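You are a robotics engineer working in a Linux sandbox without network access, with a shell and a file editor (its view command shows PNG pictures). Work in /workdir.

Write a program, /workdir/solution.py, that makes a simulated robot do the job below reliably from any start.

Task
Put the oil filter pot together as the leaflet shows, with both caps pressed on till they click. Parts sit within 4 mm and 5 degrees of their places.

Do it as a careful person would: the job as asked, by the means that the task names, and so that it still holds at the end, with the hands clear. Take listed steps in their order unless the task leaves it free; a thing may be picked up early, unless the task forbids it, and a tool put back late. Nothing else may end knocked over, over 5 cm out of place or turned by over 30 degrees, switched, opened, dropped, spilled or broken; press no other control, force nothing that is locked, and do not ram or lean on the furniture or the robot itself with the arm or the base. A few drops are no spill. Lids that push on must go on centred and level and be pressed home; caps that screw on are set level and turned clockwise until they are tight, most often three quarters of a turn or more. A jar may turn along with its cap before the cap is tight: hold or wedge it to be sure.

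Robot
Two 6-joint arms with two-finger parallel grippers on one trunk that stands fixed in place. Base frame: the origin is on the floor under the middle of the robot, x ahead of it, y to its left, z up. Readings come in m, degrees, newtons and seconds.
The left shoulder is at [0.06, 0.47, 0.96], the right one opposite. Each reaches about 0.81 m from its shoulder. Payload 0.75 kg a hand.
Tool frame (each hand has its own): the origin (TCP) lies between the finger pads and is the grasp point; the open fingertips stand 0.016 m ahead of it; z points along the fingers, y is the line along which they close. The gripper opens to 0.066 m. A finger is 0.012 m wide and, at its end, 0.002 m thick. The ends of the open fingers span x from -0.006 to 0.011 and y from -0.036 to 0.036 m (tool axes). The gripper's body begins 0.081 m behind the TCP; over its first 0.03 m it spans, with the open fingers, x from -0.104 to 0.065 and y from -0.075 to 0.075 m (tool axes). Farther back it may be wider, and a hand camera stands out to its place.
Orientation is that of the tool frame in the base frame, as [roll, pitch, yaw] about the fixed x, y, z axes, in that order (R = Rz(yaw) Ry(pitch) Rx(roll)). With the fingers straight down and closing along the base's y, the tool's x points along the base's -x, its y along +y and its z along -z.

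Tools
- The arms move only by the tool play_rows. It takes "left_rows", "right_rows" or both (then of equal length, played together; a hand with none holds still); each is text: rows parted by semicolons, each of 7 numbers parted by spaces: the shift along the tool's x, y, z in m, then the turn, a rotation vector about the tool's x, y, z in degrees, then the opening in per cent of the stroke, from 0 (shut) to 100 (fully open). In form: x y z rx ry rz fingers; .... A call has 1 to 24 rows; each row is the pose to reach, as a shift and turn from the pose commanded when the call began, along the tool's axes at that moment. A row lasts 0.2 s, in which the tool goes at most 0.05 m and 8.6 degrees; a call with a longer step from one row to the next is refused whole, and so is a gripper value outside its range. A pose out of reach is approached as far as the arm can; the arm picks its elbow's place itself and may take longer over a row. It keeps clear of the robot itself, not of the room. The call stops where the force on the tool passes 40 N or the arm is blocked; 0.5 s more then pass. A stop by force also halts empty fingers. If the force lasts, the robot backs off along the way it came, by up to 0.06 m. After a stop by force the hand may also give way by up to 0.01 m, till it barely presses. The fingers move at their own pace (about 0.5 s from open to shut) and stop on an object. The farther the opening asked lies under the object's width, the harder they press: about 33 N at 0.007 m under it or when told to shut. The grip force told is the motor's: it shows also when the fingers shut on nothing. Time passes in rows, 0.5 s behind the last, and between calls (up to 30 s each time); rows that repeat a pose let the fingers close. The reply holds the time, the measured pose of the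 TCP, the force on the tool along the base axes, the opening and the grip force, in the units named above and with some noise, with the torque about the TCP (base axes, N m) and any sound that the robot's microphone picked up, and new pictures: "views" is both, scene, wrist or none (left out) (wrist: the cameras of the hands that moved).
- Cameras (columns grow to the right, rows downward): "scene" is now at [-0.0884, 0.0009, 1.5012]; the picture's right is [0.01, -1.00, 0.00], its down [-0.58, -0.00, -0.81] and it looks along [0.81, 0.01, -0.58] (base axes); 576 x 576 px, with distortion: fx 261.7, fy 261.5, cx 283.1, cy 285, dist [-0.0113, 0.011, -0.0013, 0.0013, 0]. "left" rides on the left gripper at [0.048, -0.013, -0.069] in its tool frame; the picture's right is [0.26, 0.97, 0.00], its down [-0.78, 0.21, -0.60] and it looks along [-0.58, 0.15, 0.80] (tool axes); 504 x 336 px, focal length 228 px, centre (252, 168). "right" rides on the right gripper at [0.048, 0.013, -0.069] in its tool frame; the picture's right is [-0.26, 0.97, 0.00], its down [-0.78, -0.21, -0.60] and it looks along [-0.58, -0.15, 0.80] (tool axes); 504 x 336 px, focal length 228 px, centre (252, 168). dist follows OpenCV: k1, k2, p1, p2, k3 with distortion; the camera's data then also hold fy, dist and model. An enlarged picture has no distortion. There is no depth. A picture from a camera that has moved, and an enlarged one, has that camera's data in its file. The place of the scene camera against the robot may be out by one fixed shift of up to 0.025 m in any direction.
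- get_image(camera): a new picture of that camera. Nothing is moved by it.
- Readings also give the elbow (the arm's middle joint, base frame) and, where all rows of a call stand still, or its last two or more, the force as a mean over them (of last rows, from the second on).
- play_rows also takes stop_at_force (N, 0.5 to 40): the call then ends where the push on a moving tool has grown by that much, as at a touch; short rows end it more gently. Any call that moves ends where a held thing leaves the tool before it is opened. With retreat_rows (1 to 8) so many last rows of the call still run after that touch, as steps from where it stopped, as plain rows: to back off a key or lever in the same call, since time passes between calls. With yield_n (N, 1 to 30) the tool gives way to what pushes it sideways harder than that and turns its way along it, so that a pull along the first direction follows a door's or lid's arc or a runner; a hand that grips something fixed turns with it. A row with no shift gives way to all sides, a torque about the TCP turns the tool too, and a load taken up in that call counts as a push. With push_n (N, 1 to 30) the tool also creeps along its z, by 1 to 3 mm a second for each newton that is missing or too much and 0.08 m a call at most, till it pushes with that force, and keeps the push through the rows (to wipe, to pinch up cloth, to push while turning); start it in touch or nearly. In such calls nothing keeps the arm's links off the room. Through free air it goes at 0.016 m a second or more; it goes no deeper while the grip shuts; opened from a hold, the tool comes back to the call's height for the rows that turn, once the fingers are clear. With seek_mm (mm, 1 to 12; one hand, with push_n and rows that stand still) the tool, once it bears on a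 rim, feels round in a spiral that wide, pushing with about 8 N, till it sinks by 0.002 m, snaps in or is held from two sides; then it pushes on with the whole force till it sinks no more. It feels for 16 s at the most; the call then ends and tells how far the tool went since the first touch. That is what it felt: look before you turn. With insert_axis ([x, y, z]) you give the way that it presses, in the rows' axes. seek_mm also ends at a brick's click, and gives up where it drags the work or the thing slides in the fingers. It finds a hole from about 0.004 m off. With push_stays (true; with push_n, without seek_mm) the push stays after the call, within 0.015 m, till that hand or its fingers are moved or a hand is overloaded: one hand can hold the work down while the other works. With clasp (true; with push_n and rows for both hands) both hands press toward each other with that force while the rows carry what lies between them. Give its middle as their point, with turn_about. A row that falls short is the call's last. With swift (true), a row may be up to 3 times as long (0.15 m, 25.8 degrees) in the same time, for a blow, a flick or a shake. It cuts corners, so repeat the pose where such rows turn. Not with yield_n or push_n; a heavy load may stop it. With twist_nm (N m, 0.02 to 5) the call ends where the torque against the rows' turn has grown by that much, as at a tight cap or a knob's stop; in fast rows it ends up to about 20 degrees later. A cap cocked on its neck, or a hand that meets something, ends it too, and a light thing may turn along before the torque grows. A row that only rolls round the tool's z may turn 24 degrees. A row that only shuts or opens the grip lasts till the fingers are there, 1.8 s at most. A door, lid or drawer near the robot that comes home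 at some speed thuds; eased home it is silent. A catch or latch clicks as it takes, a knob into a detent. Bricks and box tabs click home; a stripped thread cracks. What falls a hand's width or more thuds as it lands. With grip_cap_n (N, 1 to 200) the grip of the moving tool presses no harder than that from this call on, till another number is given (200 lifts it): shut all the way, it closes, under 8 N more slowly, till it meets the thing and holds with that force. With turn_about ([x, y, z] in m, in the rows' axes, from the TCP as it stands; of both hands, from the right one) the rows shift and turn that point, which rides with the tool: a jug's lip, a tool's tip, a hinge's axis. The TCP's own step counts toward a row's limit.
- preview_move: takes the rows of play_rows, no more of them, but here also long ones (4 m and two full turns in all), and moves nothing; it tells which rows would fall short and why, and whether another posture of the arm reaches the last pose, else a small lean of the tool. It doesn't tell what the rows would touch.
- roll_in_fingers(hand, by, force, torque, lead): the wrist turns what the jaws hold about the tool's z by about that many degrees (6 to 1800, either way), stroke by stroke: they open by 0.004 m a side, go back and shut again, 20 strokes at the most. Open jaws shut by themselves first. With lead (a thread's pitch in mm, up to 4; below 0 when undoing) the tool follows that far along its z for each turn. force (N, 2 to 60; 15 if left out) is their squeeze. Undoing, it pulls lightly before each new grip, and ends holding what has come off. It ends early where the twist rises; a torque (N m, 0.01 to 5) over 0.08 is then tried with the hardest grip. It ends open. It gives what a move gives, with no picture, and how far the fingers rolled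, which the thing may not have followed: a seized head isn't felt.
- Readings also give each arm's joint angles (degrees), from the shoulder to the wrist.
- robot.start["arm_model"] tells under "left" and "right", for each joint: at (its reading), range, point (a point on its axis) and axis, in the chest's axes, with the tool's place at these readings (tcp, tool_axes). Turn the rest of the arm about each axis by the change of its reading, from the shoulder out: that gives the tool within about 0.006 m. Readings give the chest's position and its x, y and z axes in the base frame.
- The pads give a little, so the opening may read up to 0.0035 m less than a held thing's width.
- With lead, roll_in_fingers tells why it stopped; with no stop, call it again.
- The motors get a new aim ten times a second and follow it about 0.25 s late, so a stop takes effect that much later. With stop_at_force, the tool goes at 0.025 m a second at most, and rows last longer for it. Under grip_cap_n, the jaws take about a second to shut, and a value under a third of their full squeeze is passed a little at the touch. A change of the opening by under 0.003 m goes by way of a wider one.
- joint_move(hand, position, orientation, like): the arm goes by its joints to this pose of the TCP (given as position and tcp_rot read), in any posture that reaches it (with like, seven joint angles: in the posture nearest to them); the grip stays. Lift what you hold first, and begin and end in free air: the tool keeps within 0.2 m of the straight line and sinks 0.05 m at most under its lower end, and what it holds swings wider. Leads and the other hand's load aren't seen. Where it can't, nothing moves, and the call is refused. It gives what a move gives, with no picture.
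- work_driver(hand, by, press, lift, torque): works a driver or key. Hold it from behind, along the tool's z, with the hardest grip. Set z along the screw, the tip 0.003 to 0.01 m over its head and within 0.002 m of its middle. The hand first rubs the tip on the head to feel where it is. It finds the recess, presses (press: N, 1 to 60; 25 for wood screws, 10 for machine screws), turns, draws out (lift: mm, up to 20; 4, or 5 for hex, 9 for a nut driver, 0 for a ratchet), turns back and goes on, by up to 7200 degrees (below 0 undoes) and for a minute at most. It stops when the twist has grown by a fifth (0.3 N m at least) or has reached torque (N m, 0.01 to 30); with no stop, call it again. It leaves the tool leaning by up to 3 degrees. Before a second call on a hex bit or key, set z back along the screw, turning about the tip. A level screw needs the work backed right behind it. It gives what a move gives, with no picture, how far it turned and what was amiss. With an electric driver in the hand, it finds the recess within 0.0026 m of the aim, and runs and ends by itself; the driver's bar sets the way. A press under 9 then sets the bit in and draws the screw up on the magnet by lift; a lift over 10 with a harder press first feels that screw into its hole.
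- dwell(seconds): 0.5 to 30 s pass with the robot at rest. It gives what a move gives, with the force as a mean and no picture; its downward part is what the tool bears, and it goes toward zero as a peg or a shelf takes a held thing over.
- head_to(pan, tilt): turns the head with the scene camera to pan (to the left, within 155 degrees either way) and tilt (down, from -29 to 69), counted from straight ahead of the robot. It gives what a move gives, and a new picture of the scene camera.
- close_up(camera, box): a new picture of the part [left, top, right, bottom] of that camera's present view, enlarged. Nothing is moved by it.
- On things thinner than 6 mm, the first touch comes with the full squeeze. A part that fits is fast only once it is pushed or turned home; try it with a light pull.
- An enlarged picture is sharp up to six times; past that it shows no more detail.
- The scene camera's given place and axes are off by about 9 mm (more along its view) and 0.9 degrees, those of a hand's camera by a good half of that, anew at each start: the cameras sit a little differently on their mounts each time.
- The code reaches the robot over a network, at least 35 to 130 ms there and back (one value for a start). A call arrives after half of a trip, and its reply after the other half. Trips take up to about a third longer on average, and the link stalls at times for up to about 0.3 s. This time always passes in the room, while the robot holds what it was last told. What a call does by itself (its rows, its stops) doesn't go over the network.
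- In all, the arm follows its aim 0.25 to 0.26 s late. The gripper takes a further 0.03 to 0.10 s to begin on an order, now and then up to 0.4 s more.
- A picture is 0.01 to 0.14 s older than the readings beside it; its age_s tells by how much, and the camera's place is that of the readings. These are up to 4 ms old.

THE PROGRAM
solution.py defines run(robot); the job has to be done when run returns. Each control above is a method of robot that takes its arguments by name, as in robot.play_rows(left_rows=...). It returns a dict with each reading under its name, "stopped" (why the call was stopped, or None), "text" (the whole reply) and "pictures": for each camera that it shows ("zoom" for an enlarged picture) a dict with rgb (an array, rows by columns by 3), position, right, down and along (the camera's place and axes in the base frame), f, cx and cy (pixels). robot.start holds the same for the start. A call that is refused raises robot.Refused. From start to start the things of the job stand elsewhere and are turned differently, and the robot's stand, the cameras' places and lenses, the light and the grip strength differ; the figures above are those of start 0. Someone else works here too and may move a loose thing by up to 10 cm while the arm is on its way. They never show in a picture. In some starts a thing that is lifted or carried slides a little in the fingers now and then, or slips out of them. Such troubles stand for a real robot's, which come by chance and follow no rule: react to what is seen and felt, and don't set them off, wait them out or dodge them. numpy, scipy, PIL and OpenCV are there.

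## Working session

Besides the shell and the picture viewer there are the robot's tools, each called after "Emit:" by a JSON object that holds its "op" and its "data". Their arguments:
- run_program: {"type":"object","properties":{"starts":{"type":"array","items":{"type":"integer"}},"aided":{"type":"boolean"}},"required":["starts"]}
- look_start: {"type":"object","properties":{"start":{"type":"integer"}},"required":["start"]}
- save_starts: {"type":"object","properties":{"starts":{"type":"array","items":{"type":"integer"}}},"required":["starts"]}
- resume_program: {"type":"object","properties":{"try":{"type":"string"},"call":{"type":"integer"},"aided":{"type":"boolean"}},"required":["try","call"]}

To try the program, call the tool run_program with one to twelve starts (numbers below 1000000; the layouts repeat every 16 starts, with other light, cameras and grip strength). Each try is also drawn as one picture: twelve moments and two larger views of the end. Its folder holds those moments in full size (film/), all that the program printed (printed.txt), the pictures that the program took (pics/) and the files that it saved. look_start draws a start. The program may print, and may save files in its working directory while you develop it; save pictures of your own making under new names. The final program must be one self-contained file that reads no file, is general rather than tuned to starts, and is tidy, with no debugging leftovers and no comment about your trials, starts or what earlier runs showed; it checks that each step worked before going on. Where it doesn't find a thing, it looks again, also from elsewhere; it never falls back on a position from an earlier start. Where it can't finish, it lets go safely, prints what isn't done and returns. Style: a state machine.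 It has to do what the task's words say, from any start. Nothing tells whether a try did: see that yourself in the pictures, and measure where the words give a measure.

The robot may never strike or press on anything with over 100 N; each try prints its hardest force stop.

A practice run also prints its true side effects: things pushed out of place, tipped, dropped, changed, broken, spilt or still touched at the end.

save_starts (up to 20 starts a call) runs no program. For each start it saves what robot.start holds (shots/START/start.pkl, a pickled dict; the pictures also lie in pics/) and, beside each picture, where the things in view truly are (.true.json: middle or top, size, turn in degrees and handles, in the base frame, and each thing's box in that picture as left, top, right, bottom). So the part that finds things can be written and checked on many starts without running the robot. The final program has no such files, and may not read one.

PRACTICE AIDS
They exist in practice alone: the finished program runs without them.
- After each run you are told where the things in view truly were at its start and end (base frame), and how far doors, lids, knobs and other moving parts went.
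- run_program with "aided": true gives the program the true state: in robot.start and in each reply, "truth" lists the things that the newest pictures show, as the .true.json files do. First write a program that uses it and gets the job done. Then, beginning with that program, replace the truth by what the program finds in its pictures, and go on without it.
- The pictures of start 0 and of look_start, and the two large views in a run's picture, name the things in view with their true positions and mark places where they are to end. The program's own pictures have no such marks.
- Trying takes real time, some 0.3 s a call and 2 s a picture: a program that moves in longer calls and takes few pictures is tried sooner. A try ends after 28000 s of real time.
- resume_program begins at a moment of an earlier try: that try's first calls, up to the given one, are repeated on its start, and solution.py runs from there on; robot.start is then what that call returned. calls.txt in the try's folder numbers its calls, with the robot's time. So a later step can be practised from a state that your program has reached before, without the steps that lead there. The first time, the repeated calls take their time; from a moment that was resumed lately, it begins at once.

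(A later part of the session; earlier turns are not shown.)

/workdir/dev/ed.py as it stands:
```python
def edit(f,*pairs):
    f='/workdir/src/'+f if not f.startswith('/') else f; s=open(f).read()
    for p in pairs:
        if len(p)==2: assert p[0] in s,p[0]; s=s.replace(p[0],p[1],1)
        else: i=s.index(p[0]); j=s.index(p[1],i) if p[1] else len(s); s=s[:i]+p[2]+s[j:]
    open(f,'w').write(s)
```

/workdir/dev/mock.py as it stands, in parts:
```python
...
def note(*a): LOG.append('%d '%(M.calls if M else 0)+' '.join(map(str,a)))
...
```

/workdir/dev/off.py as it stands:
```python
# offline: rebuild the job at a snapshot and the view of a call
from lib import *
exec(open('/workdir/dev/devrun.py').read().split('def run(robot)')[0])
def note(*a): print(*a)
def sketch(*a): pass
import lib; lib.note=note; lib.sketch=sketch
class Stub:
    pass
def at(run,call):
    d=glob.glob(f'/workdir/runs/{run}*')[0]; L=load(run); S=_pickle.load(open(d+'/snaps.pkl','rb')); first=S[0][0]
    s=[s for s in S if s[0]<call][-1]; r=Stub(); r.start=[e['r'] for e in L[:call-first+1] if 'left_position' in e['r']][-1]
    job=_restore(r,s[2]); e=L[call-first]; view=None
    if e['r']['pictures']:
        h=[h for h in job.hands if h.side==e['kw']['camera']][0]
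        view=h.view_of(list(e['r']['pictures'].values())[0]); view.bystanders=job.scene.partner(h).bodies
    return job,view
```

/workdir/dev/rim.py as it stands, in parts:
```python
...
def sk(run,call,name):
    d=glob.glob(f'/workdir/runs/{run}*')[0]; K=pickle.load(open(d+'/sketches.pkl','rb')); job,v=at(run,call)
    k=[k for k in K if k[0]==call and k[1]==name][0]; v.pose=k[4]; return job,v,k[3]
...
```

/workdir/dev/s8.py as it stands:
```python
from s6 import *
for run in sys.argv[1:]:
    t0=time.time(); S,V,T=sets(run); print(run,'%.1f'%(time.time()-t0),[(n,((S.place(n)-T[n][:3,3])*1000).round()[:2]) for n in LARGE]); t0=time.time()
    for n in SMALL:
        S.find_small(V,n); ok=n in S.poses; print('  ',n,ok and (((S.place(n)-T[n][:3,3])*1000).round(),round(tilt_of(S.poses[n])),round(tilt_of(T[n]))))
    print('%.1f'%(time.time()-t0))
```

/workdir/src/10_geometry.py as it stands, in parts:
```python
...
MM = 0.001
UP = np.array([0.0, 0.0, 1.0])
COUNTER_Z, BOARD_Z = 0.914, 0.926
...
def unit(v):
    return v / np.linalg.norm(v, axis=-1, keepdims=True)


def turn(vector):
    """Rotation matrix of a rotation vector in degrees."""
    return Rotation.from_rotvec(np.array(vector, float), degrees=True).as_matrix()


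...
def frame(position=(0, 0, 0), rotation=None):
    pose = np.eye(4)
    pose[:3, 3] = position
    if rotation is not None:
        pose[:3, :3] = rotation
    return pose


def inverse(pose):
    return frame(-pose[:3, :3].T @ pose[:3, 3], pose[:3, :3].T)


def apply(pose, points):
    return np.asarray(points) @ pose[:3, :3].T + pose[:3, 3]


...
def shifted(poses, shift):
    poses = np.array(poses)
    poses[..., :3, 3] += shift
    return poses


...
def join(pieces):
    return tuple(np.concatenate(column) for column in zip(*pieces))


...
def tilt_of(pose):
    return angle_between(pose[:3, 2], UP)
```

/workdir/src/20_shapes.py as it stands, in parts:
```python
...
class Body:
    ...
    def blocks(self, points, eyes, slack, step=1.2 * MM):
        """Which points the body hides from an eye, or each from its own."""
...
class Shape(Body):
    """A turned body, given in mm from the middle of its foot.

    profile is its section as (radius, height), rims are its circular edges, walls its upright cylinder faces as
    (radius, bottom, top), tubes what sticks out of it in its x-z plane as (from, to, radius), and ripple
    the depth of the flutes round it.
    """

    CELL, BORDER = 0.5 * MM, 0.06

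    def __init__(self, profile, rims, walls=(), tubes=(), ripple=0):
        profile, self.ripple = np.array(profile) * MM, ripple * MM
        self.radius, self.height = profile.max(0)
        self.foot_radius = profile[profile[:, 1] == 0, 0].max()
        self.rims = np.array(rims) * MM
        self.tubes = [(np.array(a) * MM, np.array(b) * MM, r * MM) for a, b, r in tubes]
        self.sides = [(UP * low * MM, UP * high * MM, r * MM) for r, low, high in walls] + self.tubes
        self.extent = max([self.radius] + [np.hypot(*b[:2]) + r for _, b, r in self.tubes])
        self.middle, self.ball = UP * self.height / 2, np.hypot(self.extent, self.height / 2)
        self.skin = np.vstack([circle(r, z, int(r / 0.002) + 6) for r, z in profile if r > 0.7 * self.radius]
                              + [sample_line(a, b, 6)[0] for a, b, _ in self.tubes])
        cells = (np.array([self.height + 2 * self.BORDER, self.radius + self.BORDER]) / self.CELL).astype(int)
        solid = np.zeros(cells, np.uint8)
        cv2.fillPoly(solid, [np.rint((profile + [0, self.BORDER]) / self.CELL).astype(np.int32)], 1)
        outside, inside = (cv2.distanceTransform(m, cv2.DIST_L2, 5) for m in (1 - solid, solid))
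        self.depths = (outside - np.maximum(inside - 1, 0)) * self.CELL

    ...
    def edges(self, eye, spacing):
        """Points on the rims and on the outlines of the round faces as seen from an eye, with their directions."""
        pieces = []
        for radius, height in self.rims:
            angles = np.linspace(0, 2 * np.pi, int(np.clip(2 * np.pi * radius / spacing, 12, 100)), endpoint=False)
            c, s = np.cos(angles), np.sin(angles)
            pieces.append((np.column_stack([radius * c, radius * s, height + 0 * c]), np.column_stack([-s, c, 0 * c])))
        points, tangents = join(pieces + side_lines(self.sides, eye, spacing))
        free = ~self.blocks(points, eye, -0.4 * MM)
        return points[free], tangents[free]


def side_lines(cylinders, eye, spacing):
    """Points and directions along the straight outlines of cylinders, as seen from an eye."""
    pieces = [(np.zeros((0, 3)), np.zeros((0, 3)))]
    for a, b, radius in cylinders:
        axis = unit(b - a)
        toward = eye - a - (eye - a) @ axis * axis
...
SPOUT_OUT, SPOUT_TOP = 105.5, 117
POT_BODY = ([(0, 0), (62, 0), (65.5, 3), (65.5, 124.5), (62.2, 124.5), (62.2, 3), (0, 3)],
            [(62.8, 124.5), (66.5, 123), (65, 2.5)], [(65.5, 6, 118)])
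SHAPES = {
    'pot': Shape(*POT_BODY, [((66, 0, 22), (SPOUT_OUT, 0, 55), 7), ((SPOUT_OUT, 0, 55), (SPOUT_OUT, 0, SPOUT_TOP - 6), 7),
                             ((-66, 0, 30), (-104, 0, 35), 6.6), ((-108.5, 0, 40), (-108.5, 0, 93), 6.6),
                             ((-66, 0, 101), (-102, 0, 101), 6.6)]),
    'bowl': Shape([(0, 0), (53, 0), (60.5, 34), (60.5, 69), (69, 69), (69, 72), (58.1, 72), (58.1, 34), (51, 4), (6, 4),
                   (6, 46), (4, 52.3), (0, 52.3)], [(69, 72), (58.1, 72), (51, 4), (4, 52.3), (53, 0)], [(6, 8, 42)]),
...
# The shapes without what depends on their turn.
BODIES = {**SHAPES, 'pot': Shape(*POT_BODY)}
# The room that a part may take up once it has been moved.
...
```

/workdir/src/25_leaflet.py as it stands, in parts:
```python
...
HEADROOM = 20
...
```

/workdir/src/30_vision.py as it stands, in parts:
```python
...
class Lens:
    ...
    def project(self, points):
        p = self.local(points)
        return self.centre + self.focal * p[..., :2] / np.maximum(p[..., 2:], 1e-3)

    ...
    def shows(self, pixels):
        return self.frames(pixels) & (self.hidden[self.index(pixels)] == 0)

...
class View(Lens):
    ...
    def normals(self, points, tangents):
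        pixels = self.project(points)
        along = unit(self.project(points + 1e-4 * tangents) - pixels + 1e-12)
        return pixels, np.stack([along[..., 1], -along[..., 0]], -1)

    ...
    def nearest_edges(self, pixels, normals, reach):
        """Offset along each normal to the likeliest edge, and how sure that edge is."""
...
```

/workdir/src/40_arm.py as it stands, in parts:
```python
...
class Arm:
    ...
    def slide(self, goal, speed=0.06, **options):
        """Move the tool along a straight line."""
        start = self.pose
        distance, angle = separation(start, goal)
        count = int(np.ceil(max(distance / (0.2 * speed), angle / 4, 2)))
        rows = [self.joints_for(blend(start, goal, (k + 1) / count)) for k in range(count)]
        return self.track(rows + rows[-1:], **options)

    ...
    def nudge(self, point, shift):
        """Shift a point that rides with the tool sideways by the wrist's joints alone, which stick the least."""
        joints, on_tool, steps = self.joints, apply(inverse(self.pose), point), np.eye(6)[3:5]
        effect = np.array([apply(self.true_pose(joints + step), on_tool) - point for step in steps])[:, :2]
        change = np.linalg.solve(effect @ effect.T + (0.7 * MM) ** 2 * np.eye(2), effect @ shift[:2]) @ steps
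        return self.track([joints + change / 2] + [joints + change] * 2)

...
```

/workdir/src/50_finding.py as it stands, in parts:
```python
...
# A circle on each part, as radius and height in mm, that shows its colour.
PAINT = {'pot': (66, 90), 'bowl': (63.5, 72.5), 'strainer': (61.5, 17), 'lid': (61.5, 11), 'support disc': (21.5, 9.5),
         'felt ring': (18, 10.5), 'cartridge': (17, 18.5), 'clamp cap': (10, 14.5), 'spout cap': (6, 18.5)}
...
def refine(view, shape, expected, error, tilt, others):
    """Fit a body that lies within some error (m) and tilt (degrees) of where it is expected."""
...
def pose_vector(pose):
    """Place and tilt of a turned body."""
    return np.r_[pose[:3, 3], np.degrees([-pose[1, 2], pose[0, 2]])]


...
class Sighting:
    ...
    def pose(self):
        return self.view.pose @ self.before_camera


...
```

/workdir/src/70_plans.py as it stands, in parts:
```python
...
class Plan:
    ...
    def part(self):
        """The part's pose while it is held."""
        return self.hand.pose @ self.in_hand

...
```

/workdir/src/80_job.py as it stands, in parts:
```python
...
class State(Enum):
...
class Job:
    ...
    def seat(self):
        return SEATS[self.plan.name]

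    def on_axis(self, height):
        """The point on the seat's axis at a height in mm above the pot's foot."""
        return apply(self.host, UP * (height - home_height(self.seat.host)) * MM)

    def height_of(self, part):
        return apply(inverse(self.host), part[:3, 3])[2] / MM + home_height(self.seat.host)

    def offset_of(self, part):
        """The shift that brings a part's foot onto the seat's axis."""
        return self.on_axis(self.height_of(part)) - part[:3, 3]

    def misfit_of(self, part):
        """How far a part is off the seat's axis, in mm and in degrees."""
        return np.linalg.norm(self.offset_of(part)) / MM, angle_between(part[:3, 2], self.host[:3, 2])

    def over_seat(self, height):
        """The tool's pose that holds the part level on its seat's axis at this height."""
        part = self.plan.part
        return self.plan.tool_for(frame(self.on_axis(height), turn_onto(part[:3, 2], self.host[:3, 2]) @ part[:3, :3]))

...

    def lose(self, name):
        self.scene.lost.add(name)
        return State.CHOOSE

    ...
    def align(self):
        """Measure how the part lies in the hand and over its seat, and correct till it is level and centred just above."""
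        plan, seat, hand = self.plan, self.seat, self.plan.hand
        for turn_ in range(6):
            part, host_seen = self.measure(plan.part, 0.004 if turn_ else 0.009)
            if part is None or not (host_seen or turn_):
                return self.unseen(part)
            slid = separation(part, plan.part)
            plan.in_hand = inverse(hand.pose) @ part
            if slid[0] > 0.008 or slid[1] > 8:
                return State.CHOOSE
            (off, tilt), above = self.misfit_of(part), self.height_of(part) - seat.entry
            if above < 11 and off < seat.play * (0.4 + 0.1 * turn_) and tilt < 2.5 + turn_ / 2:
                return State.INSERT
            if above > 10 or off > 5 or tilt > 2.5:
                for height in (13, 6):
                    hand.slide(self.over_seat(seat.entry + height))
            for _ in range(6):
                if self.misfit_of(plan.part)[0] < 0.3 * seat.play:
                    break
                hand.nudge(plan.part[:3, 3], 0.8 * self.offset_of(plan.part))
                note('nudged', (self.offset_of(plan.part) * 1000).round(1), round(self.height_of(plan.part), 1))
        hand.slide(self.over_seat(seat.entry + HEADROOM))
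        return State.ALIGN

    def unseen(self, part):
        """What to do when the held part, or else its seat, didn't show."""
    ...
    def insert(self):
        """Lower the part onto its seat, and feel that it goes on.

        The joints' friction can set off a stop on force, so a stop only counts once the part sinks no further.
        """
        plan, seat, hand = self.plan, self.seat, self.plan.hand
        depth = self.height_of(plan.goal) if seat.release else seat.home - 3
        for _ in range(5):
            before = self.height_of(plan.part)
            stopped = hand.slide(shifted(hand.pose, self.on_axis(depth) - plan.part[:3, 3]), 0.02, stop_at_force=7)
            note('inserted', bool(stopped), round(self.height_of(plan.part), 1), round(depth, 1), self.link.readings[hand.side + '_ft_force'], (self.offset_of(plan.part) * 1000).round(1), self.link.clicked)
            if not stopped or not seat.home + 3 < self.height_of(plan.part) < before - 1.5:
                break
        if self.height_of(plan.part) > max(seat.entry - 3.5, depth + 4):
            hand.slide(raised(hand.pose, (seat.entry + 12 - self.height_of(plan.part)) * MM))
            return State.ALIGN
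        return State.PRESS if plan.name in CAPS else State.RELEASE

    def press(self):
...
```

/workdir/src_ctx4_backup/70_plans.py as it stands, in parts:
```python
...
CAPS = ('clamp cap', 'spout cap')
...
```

View /tmp/a.png

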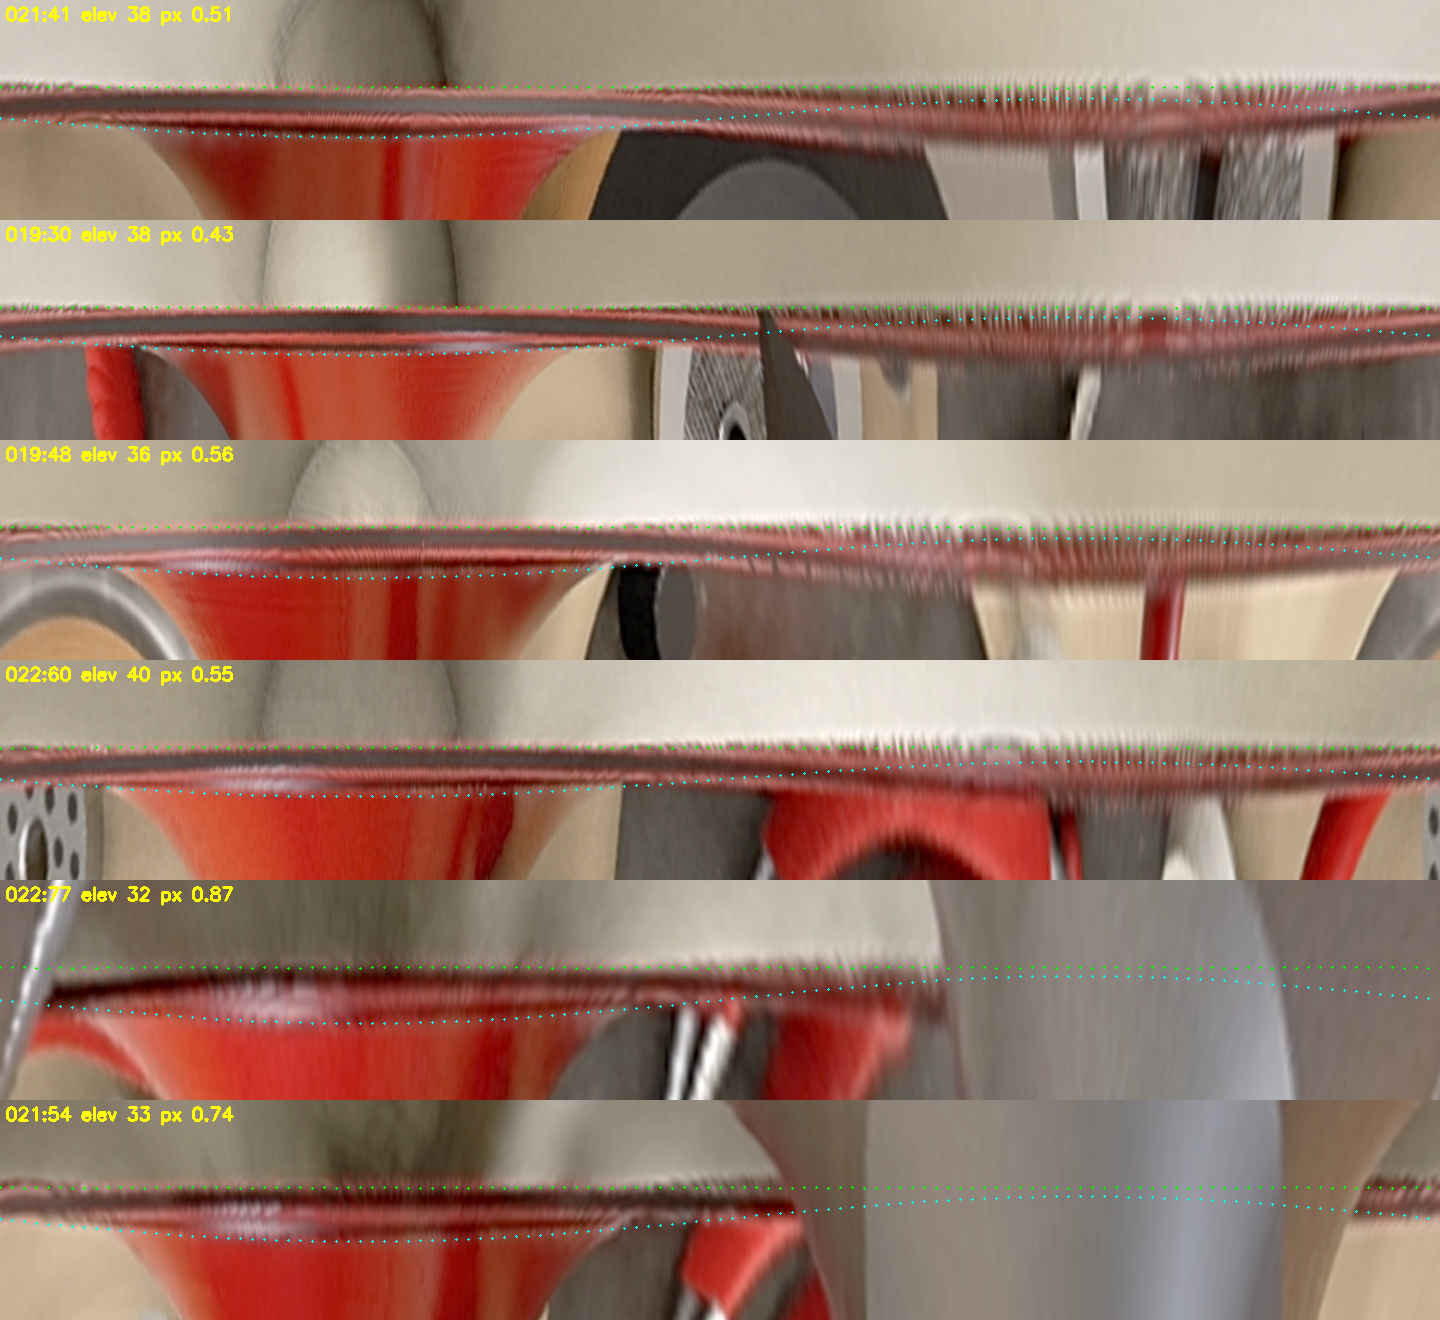

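```bash
cd /workdir/dev && export OMP_NUM_THREADS=1 OPENBLAS_NUM_THREADS=1; cat > rim2.py <<'P'
from rim import *
D=[sk(r,c,'pot')[1:] for r,c in (('021',41),('019',30),('019',48),('022',60),('021',28),('022',47),('020',28))]
A=np.radians(np.arange(0,360,3.)); out=np.stack([np.cos(A),np.sin(A),0*A],1); tan=np.stack([-np.sin(A),np.cos(A),0*A],1)
def model(p,eye):
    Ri,zi,ai,Ro,zo,ao,rw=np.array(p)*MM; G=[]
    for R,z,a in ((Ri,zi,-ai),(Ro,zo,ao)):
        c=out*R+UP*z; n=unit(np.cross(tan,eye-c)); G.append((c+a*n,tan))
    G.append(join(side_lines([(UP*.01,UP*.115,rw)],eye,.005))); return G
p=np.array([64.3,124,1.7,64.3,124,1.7,65.5]); poses=[P for v,P in D]
for reach in (4,3,2.5,2,2,2):
    obs=[]
    for (v,_),P in zip(D,poses):
        o=[]
        for pts,t in model(p,apply(inverse(P),v.eye)):
            px,nm=v.normals(apply(P,pts),t@P[:3,:3].T); off,sure=v.nearest_edges(px,nm,reach) if len(pts) else (np.zeros(0),np.zeros(0)); o.append((px+off[:,None]*nm,nm,sure*v.shows(px),len(pts)))
        obs.append(o)
    def res(x,split=False):
        q=x[:7].copy(); q[3]=66-q[5]; q[1]=q[4]+0*q[1]; q[4]=q[1]=124; R=[]
        for k,((v,_),P) in enumerate(zip(D,poses)):
            d=x[7+5*k:12+5*k]; Q=frame(P[:3,3]+d[:3]*MM,turn([*d[3:],0])@P[:3,:3])
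            for (pts,t),(tg,nm,w,n) in zip(model(q,apply(inverse(P),v.eye)),obs[k]):
                if n: R.append(((v.project(apply(Q,pts))-tg)*nm).sum(1)*w)
        return R if split else np.concatenate(R)
    x=least_squares(res,np.r_[p,np.zeros(5*len(D))],loss='cauchy',f_scale=.5).x
    p=x[:7].copy(); p[3]=66-p[5]; p[1]=p[4]=124; print(reach,p.round(2),np.round([np.percentile(np.abs(r),70) for r in res(x,True)],2))
    poses=[frame(P[:3,3]+x[7+5*k:10+5*k]*MM,turn([*x[10+5*k:12+5*k],0])@P[:3,:3]) for k,P in enumerate(poses)]
for (v,P0),P in zip(D,poses): print(((pose_vector(P)-pose_vector(P0))*[1e3,1e3,1e3,1,1]).round(1), ((P[2,3]-BOARD_Z)*1000).round(1), round(tilt_of(P),1))
P
python3 rim2.py
```

```text
4 [ 64.07 124.     1.21  64.64 124.     1.36  66.02] [0.38 0.73 0.59 0.34 0.98 0.66 0.27 1.17 0.6  0.34 0.98 0.64 0.53 0.63 0.11 0.36 1.05 0.15 0.15 0.76 0.21]
3 [ 64.35 124.     1.39  64.48 124.     1.52  66.23] [0.31 0.59 0.48 0.3  0.91 0.47 0.28 0.94 0.55 0.32 0.88 0.78 0.46 0.61 0.14 0.35 0.83 0.34 0.12 0.54 0.17]
2.5 [ 63.98 124.     0.98  63.96 124.     2.04  66.24] [0.33 0.54 0.45 0.3  0.9  0.46 0.32 0.85 0.45 0.33 0.91 0.76 0.31 0.42 0.15 0.34 0.84 0.2  0.13 0.42 0.09]
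2 [ 63.76 124.     0.74  63.7  124.     2.3   66.26] [0.34 0.44 0.45 0.29 0.79 0.34 0.35 0.6  0.42 0.32 0.85 0.75 0.22 0.37 0.18 0.31 0.68 0.1  0.14 0.4  0.02]
2 [ 63.77 124.     0.73  63.68 124.     2.32  66.29] [0.34 0.41 0.45 0.29 0.78 0.34 0.34 0.58 0.42 0.33 0.9  0.73 0.2  0.39 0.2  0.32 0.72 0.11 0.15 0.39 0.01]
2 [ 63.76 124.     0.72  63.64 124.     2.36  66.29] [0.34 0.42 0.45 0.29 0.77 0.34 0.36 0.57 0.42 0.35 0.83 0.65 0.19 0.4  0.21 0.31 0.7  0.12 0.16 0.38 0.02]
[-0.6 -2.  -0.3 -0.4  0.2] -0.7 0.5
[ 1.1 -1.4 -0.  -0.4 -0.3] -0.9 0.7
[ 0.8  2.3 -0.4  0.5 -0.3] 0.1 0.3
[ 1.5  0.8 -0.1  0.2 -0.6] -1.4 0.3
[ 1.  -0.9  0.2 -0.3 -0.2] -1.2 0.8
[ 0.6  0.6  0.5  0.2 -0.2] 0.3 0.0
[ 0.9 -0.7  0.3 -0.2 -0.3] -2.3 0.4
```

```bash
cd /workdir/dev && export OMP_NUM_THREADS=1 OPENBLAS_NUM_THREADS=1; python3 - <<'P'
from ed import edit
edit('20_shapes.py', ('''    (radius, bottom, top), tubes what sticks out of it in its x-z plane as (from, to, radius), and ripple
    the depth of the flutes round it.
''', '''    (radius, bottom, top), tubes what sticks out of it in its x-z plane as (from, to, radius), ripple the depth
    of the flutes round it, and bead the radius to which its first rim is rolled.
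'''), ("tubes=(), ripple=0):\n        profile, self.ripple = np.array(profile) * MM, ripple * MM", "tubes=(), ripple=0, bead=0):\n        profile, self.ripple, self.bead = np.array(profile) * MM, ripple * MM, bead * MM"),
('''        free = ~self.blocks(points, eye, -0.4 * MM)
        return points[free], tangents[free]
''', '''        free = ~self.blocks(points, eye, -0.4 * MM)
        if not self.bead:
            return points[free], tangents[free]
        rolled = np.arange(len(points)) < len(pieces[0][0])
        core, outward = points - UP * self.bead, unit(np.cross(tangents, eye - points) + 1e-12)
        inner, outer = rolled & free, rolled & free & (outward[:, 2] > -0.2)
        return join([((core - self.bead * outward)[inner], tangents[inner]), ((core + self.bead * outward)[outer], tangents[outer]),
                     (points[free & ~rolled], tangents[free & ~rolled])])
'''))
P
grep -n "measured\|SITS bowl\|right pot\|right bowl" ../runs/017*/notes.txt | head -12; cat > rim3.py <<'P'
from rim import *
PROFILE=[(0, 0), (62, 0), (66, 3), (66, 124.5), (62.5, 124.5), (62.5, 3), (0, 3)]
models={'old':BODIES['pot']}
for R,z,a,w in ((64.5,125,1.5,66),(64.5,125,1.75,66),(64.3,125,1.5,66),(64.3,125,1.5,65.6),(64.5,125,1.5,65.6),(64.7,125,1.5,66)):
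    models[R,z,a,w]=Shape(PROFILE,[(R,z),(65,2.5)],[(w,6,118)],bead=a)
cases=[('021',(54,58),64,(0,-1.3)),('022',(77,81),87,(1,1.7))]
close=[sk(r,c,'pot')[1:] for r,c in (('021',41),('019',30),('019',48),('022',60),('021',28),('022',47),('020',28))]
O=[]
for run,cs,cb,true in cases:
    B=sk(run,cb,'bowl')[2]; T=frame(apply(B,np.array([-true[0],-true[1],-55.5])*MM@B[:3,:3]*[1,1,0]+[0,0,-.0555]),B[:3,:3])
    for c in cs:
        job,v,P=sk(run,c,'pot'); O.append((v,T,[(SHAPES['bowl'],sk(run,c,'bowl')[2])]+v.bystanders))
for k,m in models.items():
    print(k)
    for v,T,others in O:
        f=refine(v,m,shifted(T,(.002,-.002,0)),.009,1.5,others); print('    %.2f'%f.support,((pose_vector(f.pose)-pose_vector(T))*[1e3,1e3,1e3,1,1]).round(1), 'top',((apply(f.pose,UP*.1245)-apply(T,UP*.1245))*1000).round(1))
    F=[refine(v,m,P,.005,1.5,[]) for v,P in close]; print('   close',np.round([f.support for f in F],2),np.round([tilt_of(f.pose) for f in F],1),np.round([(f.pose[2,3]-BOARD_Z)*1000 for f in F],1))
P
python3 rim3.py
```

```text
39:50    right bowl sup 0.73 seen 0.73 [-1.9  1.6  4.1 -0.2 -0.2]
40:50    right pot sup 0.65 seen 0.64 [-2.3  0.2  2.8 -0.2  0.3]
41:50 measured [0, 0, 1] [-0.5  0.5  0. ] 142.1 1.5
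44:54    right bowl sup 0.75 seen 0.71 [-1.3  1.7  4.2  0.1 -0.1]
45:54    right pot sup 0.69 seen 0.61 [-1.8  1.4  4.   0.  -0.1]
46:54 measured [0, 0, 1] [-0.5 -0.9  0. ] 130.1 0.0
53:60    right bowl sup 0.84 seen 0.85 [ 0.6  3.2  3.4  0.2 -0.4]
54:60    right pot sup 0.67 seen 0.11 [-1.8  1.1  0.  -0.8  1.2]
55:60 measured [0, 0] [-1.1  0.1  0. ] 55.3 0.3
56:60 SITS bowl True False
69:70 measured [0, 1] [-2.4  0.3  0. ] 129.9 1.3
74:75 measured [0, 1] [ 0.8 -0.2 -0. ] 113.8 0.3
old
    0.78 [-1.  -1.8  0.3 -0.3  0.2] top [-0.5 -1.1  0.3]
    0.75 [-1.1 -1.8  0.4 -0.3  0.2] top [-0.7 -1.2  0.4]
    0.66 [ 0.4  1.1 -2.4 -0.7  0.2] top [ 0.9  2.7 -2.4]
    0.61 [-3.7  0.3  1.6 -0.2  0.2] top [-3.2  0.8  1.6]
   close [0.74 0.68 0.74 0.71 0.68 0.68 0.73] [0.6 0.9 0.4 0.5 1.  0.6 0.6] [-0.4 -0.7  0.4 -1.4 -1.5 -0.  -2.6]
(64.5, 125, 1.5, 66)
    0.83 [ 0.  -0.5  0.2 -0.1  0. ] top [ 0.1 -0.3  0.2]
    0.75 [ 0.9  0.6  0.   0.6 -0.6] top [-0.4 -0.8 -0. ]
    0.73 [-2.5  1.2  1.4 -0.1  0.3] top [-2.   1.4  1.4]
    0.66 [ 3.8  3.7  1.2  0.6 -2.3] top [-1.2  2.3  1.1]
   close [0.79 0.74 0.8  0.77 0.76 0.8  0.79] [0.7 0.7 0.3 0.2 0.5 0.2 0.6] [ 0.1  0.1  1.3 -0.6 -1.1  1.2 -0.8]
(64.5, 125, 1.75, 66)
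    0.79 [-0.1 -0.7  0.2 -0.1  0.1] top [ 0.1 -0.4  0.2]
    0.75 [ 0.7  0.4 -0.1  0.6 -0.5] top [-0.4 -0.9 -0.1]
    0.72 [-2.9  1.   2.1  0.   0.1] top [-2.6  0.9  2.1]
    0.65 [ 2.8  3.1  2.2  0.7 -2.3] top [-2.2  1.5  2.1]
   close [0.74 0.74 0.78 0.75 0.72 0.7  0.77] [0.6 0.8 0.5 0.3 0.8 0.5 0.8] [ 1.2  0.7  1.9  0.1 -0.3  1.7 -0.8]
(64.3, 125, 1.5, 66)
    0.82 [-0.1 -0.6  0.7  0.  -0.1] top [-0.2 -0.7  0.7]
    0.77 [-0.1 -0.7  0.8  0.1 -0.1] top [-0.3 -0.9  0.8]
    0.71 [-3.1  0.8  1.9 -0.   0.2] top [-2.6  0.9  1.9]
    0.66 [ 3.4  3.5  2.2  0.8 -2.5] top [-2.1  1.7  2.1]
   close [0.79 0.77 0.8  0.76 0.76 0.82 0.82] [0.7 0.8 0.4 0.3 0.7 0.3 0.4] [ 0.6  0.2  1.5 -0.2 -0.1  1.4 -1.2]
(64.3, 125, 1.5, 65.6)
    0.81 [ 2.3  1.2  0.5  0.9 -1.2] top [-0.4 -0.7  0.5]
    0.87 [-1.4 -2.5  0.9 -0.5  0.3] top [-0.8 -1.5  0.9]
    0.84 [-3.4  0.6  2.  -0.1  0.3] top [-2.8  0.8  2. ]
    0.69 [ 1.1  2.9  2.3  0.8 -1.8] top [-2.9  1.3  2.3]
   close [0.81 0.72 0.8  0.81 0.75 0.82 0.83] [0.3 0.4 0.3 0.2 0.4 0.3 0.4] [ 1.9  1.8  1.8  0.4  0.   1.3 -1.2]
(64.5, 125, 1.5, 65.6)
    0.81 [ 2.7  1.9  0.   0.9 -1.2] top [ 0.1 -0.1 -0. ]
    0.80 [ 2.1  1.6 -0.   0.9 -1. ] top [-0.1 -0.3 -0. ]
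    0.82 [-2.7  1.6  1.6  0.1  0.3] top [-2.1  1.4  1.6]
    0.72 [ 2.4  4.3  1.7  1.  -1.9] top [-1.8  2.   1.6]
   close [0.82 0.72 0.82 0.81 0.75 0.82 0.79] [0.7 0.4 0.5 0.2 0.4 0.3 0.6] [ 0.   1.4  1.  -0.2 -0.3  1.1 -0.8]
(64.7, 125, 1.5, 66)
    0.83 [ 0.1 -0.3 -0.3 -0.2  0.1] top [ 0.4  0.2 -0.3]
    0.75 [ 0.8  0.5 -0.5  0.4 -0.4] top [-0.1 -0.5 -0.5]
    0.72 [ 2.6  2.9 -1.9 -0.3 -0.3] top [ 2.   3.5 -1.9]
    0.67 [ 3.9  3.8  0.7  0.5 -2.1] top [-0.7  2.7  0.6]
   close [0.78 0.72 0.79 0.77 0.76 0.79 0.79] [0.6 0.8 0.2 0.2 0.7 0.2 0.3] [-0.3 -0.4  1.1 -0.9 -0.7  1.  -1.7]
```

```bash
cd /workdir/dev && export OMP_NUM_THREADS=1 OPENBLAS_NUM_THREADS=1; python3 - <<'P'
from ed import edit
edit('20_shapes.py', ('''POT_BODY = ([(0, 0), (62, 0), (65.5, 3), (65.5, 124.5), (62.2, 124.5), (62.2, 3), (0, 3)],
            [(62.8, 124.5), (66.5, 123), (65, 2.5)], [(65.5, 6, 118)])
''', '''POT_BODY = dict(profile=[(0, 0), (62, 0), (65.7, 3), (65.7, 124.5), (62.4, 124.5), (62.4, 3), (0, 3)],
                rims=[(64.5, 125), (65, 2.5)], walls=[(65.7, 6, 118)], bead=1.5)
POT_TUBES = [((66, 0, 22), (SPOUT_OUT, 0, 55), 7), ((SPOUT_OUT, 0, 55), (SPOUT_OUT, 0, SPOUT_TOP - 6), 7),
             ((-66, 0, 30), (-104, 0, 35), 6.6), ((-108.5, 0, 40), (-108.5, 0, 93), 6.6),
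             ((-66, 0, 101), (-102, 0, 101), 6.6)]
'''), ("    'pot': Shape(*POT_BODY, [", "    'bowl': Shape([(0, 0), (53", "    'pot': Shape(**POT_BODY, tubes=POT_TUBES),\n"), ("Shape(*POT_BODY)}", "Shape(**POT_BODY)}"))
edit('80_job.py', ('''            for _ in range(6):
                if self.misfit_of(plan.part)[0] < 0.3 * seat.play:
''', "        hand.slide(self.over_seat(seat.entry + HEADROOM))\n        return State.ALIGN\n\n    def unseen", "            self.centre(0.3 * seat.play)\n"),
('''    def lose(self, name):
''', '''    def centre(self, within):
        """Nudge the held part to within some mm of its seat's axis."""
        plan = self.plan
        for _ in range(6):
            if self.misfit_of(plan.part)[0] < within:
                break
            plan.hand.nudge(plan.part[:3, 3], 0.8 * self.offset_of(plan.part))
            note('nudged', (self.offset_of(plan.part) * 1000).round(1), round(self.height_of(plan.part), 1))

    def lose(self, name):
'''), ("        depth = self.height_of(plan.goal) if seat.release else seat.home - 3\n", "        if self.height_of(plan.part) > max(seat.entry - 3.5", '''        depth = self.height_of(plan.goal) if seat.release else seat.home + (-3 if plan.name in CAPS else 1)
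        for _ in range(5):
            before, way = self.height_of(plan.part), self.on_axis(depth) - plan.part[:3, 3]
            stopped = hand.slide(shifted(hand.pose, way if before > seat.entry - 8 else way * UP), 0.02, stop_at_force=7)
            note('inserted', bool(stopped), round(self.height_of(plan.part), 1), round(depth, 1), self.link.readings[hand.side + '_ft_force'], (self.offset_of(plan.part) * 1000).round(1), self.link.clicked)
            if not max(depth, seat.home) + 3.5 < self.height_of(plan.part) < before - 1.5:
                break
'''), ('''        return State.PRESS if plan.name in CAPS else State.RELEASE
''', '''        if plan.name in ('strainer', 'lid'):
            self.centre(0.5)
        return State.PRESS if plan.name in CAPS else State.RELEASE
'''))
edit('50_finding.py', ("'pot': (66, 90)", "'pot': (66.2, 90)"))
P
cat ed.py; sed -n '/^SPOUT_OUT/,/support disc/p' ../src/20_shapes.py; sed -n '/def align/,/def press/p' ../src/80_job.py; rm -f /tmp/sets*; python3 s8.py 022; python3 mock.py 13 | cut -c1-150; ./mk.sh
```

```text
def edit(f,*pairs):
    f='/workdir/src/'+f if not f.startswith('/') else f; s=open(f).read()
    for p in pairs:
        if len(p)==2: assert p[0] in s,p[0]; s=s.replace(p[0],p[1],1)
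        else: i=s.index(p[0]); j=s.index(p[1],i) if p[1] else len(s); s=s[:i]+p[2]+s[j:]
    open(f,'w').write(s)
SPOUT_OUT, SPOUT_TOP = 105.5, 117
POT_BODY = dict(profile=[(0, 0), (62, 0), (65.7, 3), (65.7, 124.5), (62.4, 124.5), (62.4, 3), (0, 3)],
                rims=[(64.5, 125), (65, 2.5)], walls=[(65.7, 6, 118)], bead=1.5)
POT_TUBES = [((66, 0, 22), (SPOUT_OUT, 0, 55), 7), ((SPOUT_OUT, 0, 55), (SPOUT_OUT, 0, SPOUT_TOP - 6), 7),
             ((-66, 0, 30), (-104, 0, 35), 6.6), ((-108.5, 0, 40), (-108.5, 0, 93), 6.6),
             ((-66, 0, 101), (-102, 0, 101), 6.6)]
SHAPES = {
    'pot': Shape(**POT_BODY, tubes=POT_TUBES),
    'bowl': Shape([(0, 0), (53, 0), (60.5, 34), (60.5, 69), (69, 69), (69, 72), (58.1, 72), (58.1, 34), (51, 4), (6, 4),
                   (6, 46), (4, 52.3), (0, 52.3)], [(69, 72), (58.1, 72), (51, 4), (4, 52.3), (53, 0)], [(6, 8, 42)]),
    'support disc': ring(9),
    def align(self):
        """Measure how the part lies in the hand and over its seat, and correct till it is level and centred just above."""
        plan, seat, hand = self.plan, self.seat, self.plan.hand
        for turn_ in range(6):
            part, host_seen = self.measure(plan.part, 0.004 if turn_ else 0.009)
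            if part is None or not (host_seen or turn_):
                return self.unseen(part)
            slid = separation(part, plan.part)
            plan.in_hand = inverse(hand.pose) @ part
            if slid[0] > 0.008 or slid[1] > 8:
                return State.CHOOSE
            (off, tilt), above = self.misfit_of(part), self.height_of(part) - seat.entry
            if above < 11 and off < seat.play * (0.4 + 0.1 * turn_) and tilt < 2.5 + turn_ / 2:
                return State.INSERT
            if above > 10 or off > 5 or tilt > 2.5:
                for height in (13, 6):
                    hand.slide(self.over_seat(seat.entry + height))
            self.centre(0.3 * seat.play)
        hand.slide(self.over_seat(seat.entry + HEADROOM))
        return State.ALIGN

    def unseen(self, part):
        """What to do when the held part, or else its seat, didn't show."""
        plan = self.plan
        if len(self.watching) == 1:
            self.call_observer()
            return State.ALIGN
        if part is not None:
            return self.lose('pot')
        self.plan = plan_relay(self.scene, self.scene, plan.name, [plan.hold]) or plan_set_aside(self.scene, plan)
        return State.SET_DOWN

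    def insert(self):
        """Lower the part onto its seat, and feel that it goes on.

        The joints' friction can set off a stop on force, so a stop only counts once the part sinks no further.
        """
        plan, seat, hand = self.plan, self.seat, self.plan.hand
        depth = self.height_of(plan.goal) if seat.release else seat.home + (-3 if plan.name in CAPS else 1)
        for _ in range(5):
            before, way = self.height_of(plan.part), self.on_axis(depth) - plan.part[:3, 3]
            stopped = hand.slide(shifted(hand.pose, way if before > seat.entry - 8 else way * UP), 0.02, stop_at_force=7)
            note('inserted', bool(stopped), round(self.height_of(plan.part), 1), round(depth, 1), self.link.readings[hand.side + '_ft_force'], (self.offset_of(plan.part) * 1000).round(1), self.link.clicked)
            if not max(depth, seat.home) + 3.5 < self.height_of(plan.part) < before - 1.5:
                break
        if self.height_of(plan.part) > max(seat.entry - 3.5, depth + 4):
            hand.slide(raised(hand.pose, (seat.entry + 12 - self.height_of(plan.part)) * MM))
            return State.ALIGN
        if plan.name in ('strainer', 'lid'):
            self.centre(0.5)
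        return State.PRESS if plan.name in CAPS else State.RELEASE

    def press(self):
022 0.9 [('pot', array([-3.,  2.])), ('bowl', array([-8.,  4.])), ('strainer', array([-2.,  3.])), ('lid', array([-2.,  4.]))]
votes support disc 2 1.35
   support disc (array([-5.,  1.,  1.]), 1, 0)
votes felt ring 11 1.42
   felt ring (array([-5.,  1., -1.]), 18, 18)
votes cartridge 4 1.29
   cartridge (array([-7.,  0., -2.]), 1, 0)
votes clamp cap 2 1.3
   clamp cap (array([-3.,  2.,  0.]), 2, 0)
votes spout cap 9 1.09
   spout cap (array([-3.,  0., -0.]), 3, 0)
8.6
13 0 {} OK sim 434s calls 225 pics 70 cpu 37 worst 0.5 ('RELEASE', 'cartridge', 118) searches 1
```

Emit:
{"op": "run_program", "data": {"starts": [13]}}

```text
start 13: the program ran to its end; ended at 1052 s after 600 calls; force stops 0; side effects: none; picture: runs/023_start13/film.png
truly, at the start (base frame, m): oil filter pot middle [0.488, 0.132, 0.988], turned 124.0 degrees; filter bowl middle [0.499, 0.568, 0.962], turned 155.0 degrees; support disc middle [0.455, 0.316, 0.93], turned 179.0 degrees; felt filter ring middle [0.631, 0.376, 0.931], turned -11.0 degrees; charcoal cartridge middle [0.535, 0.379, 0.935], turned -119.0 degrees; mesh strainer middle [0.545, -0.098, 0.941], turned -90.0 degrees; oil pot lid middle [0.5, -0.286, 0.951], turned -77.0 degrees; clamp cap middle [0.665, 0.134, 0.921], turned 172.0 degrees; spout cap middle [0.587, 0.296, 0.935], turned 119.0 degrees; oil pot leaflet middle [0.554, -0.615, 1.047], turned -94.0 degrees; oil pot board middle [0.545, 0.12, 0.92], turned -90.0 degrees
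truly, at the end (base frame, m): oil filter pot middle [0.504, 0.309, 0.988], turned 116.0 degrees; filter bowl middle [0.503, 0.307, 1.018], turned 175.0 degrees; mesh strainer middle [0.503, 0.308, 1.055], turned -71.0 degrees; oil pot lid middle [0.503, 0.308, 1.075], turned -49.0 degrees; spout cap middle [0.551, 0.214, 1.038], turned -63.0 degrees
truly, parts that move: utensil drawer slides from 0 (shut) to 380 (open) mm: 0 at the start, 0 to 0 on the way, 0 at the end; middle drawer slides from 0 (shut) to 380 (open) mm: 0 at the start, 0 to 0 on the way, 0 at the end; narrow drawer slides from 0 (shut) to 380 (open) mm: 0 at the start, 0 to 0 on the way, 0 at the end
Done: all parts are in place, and both caps have clicked.
```

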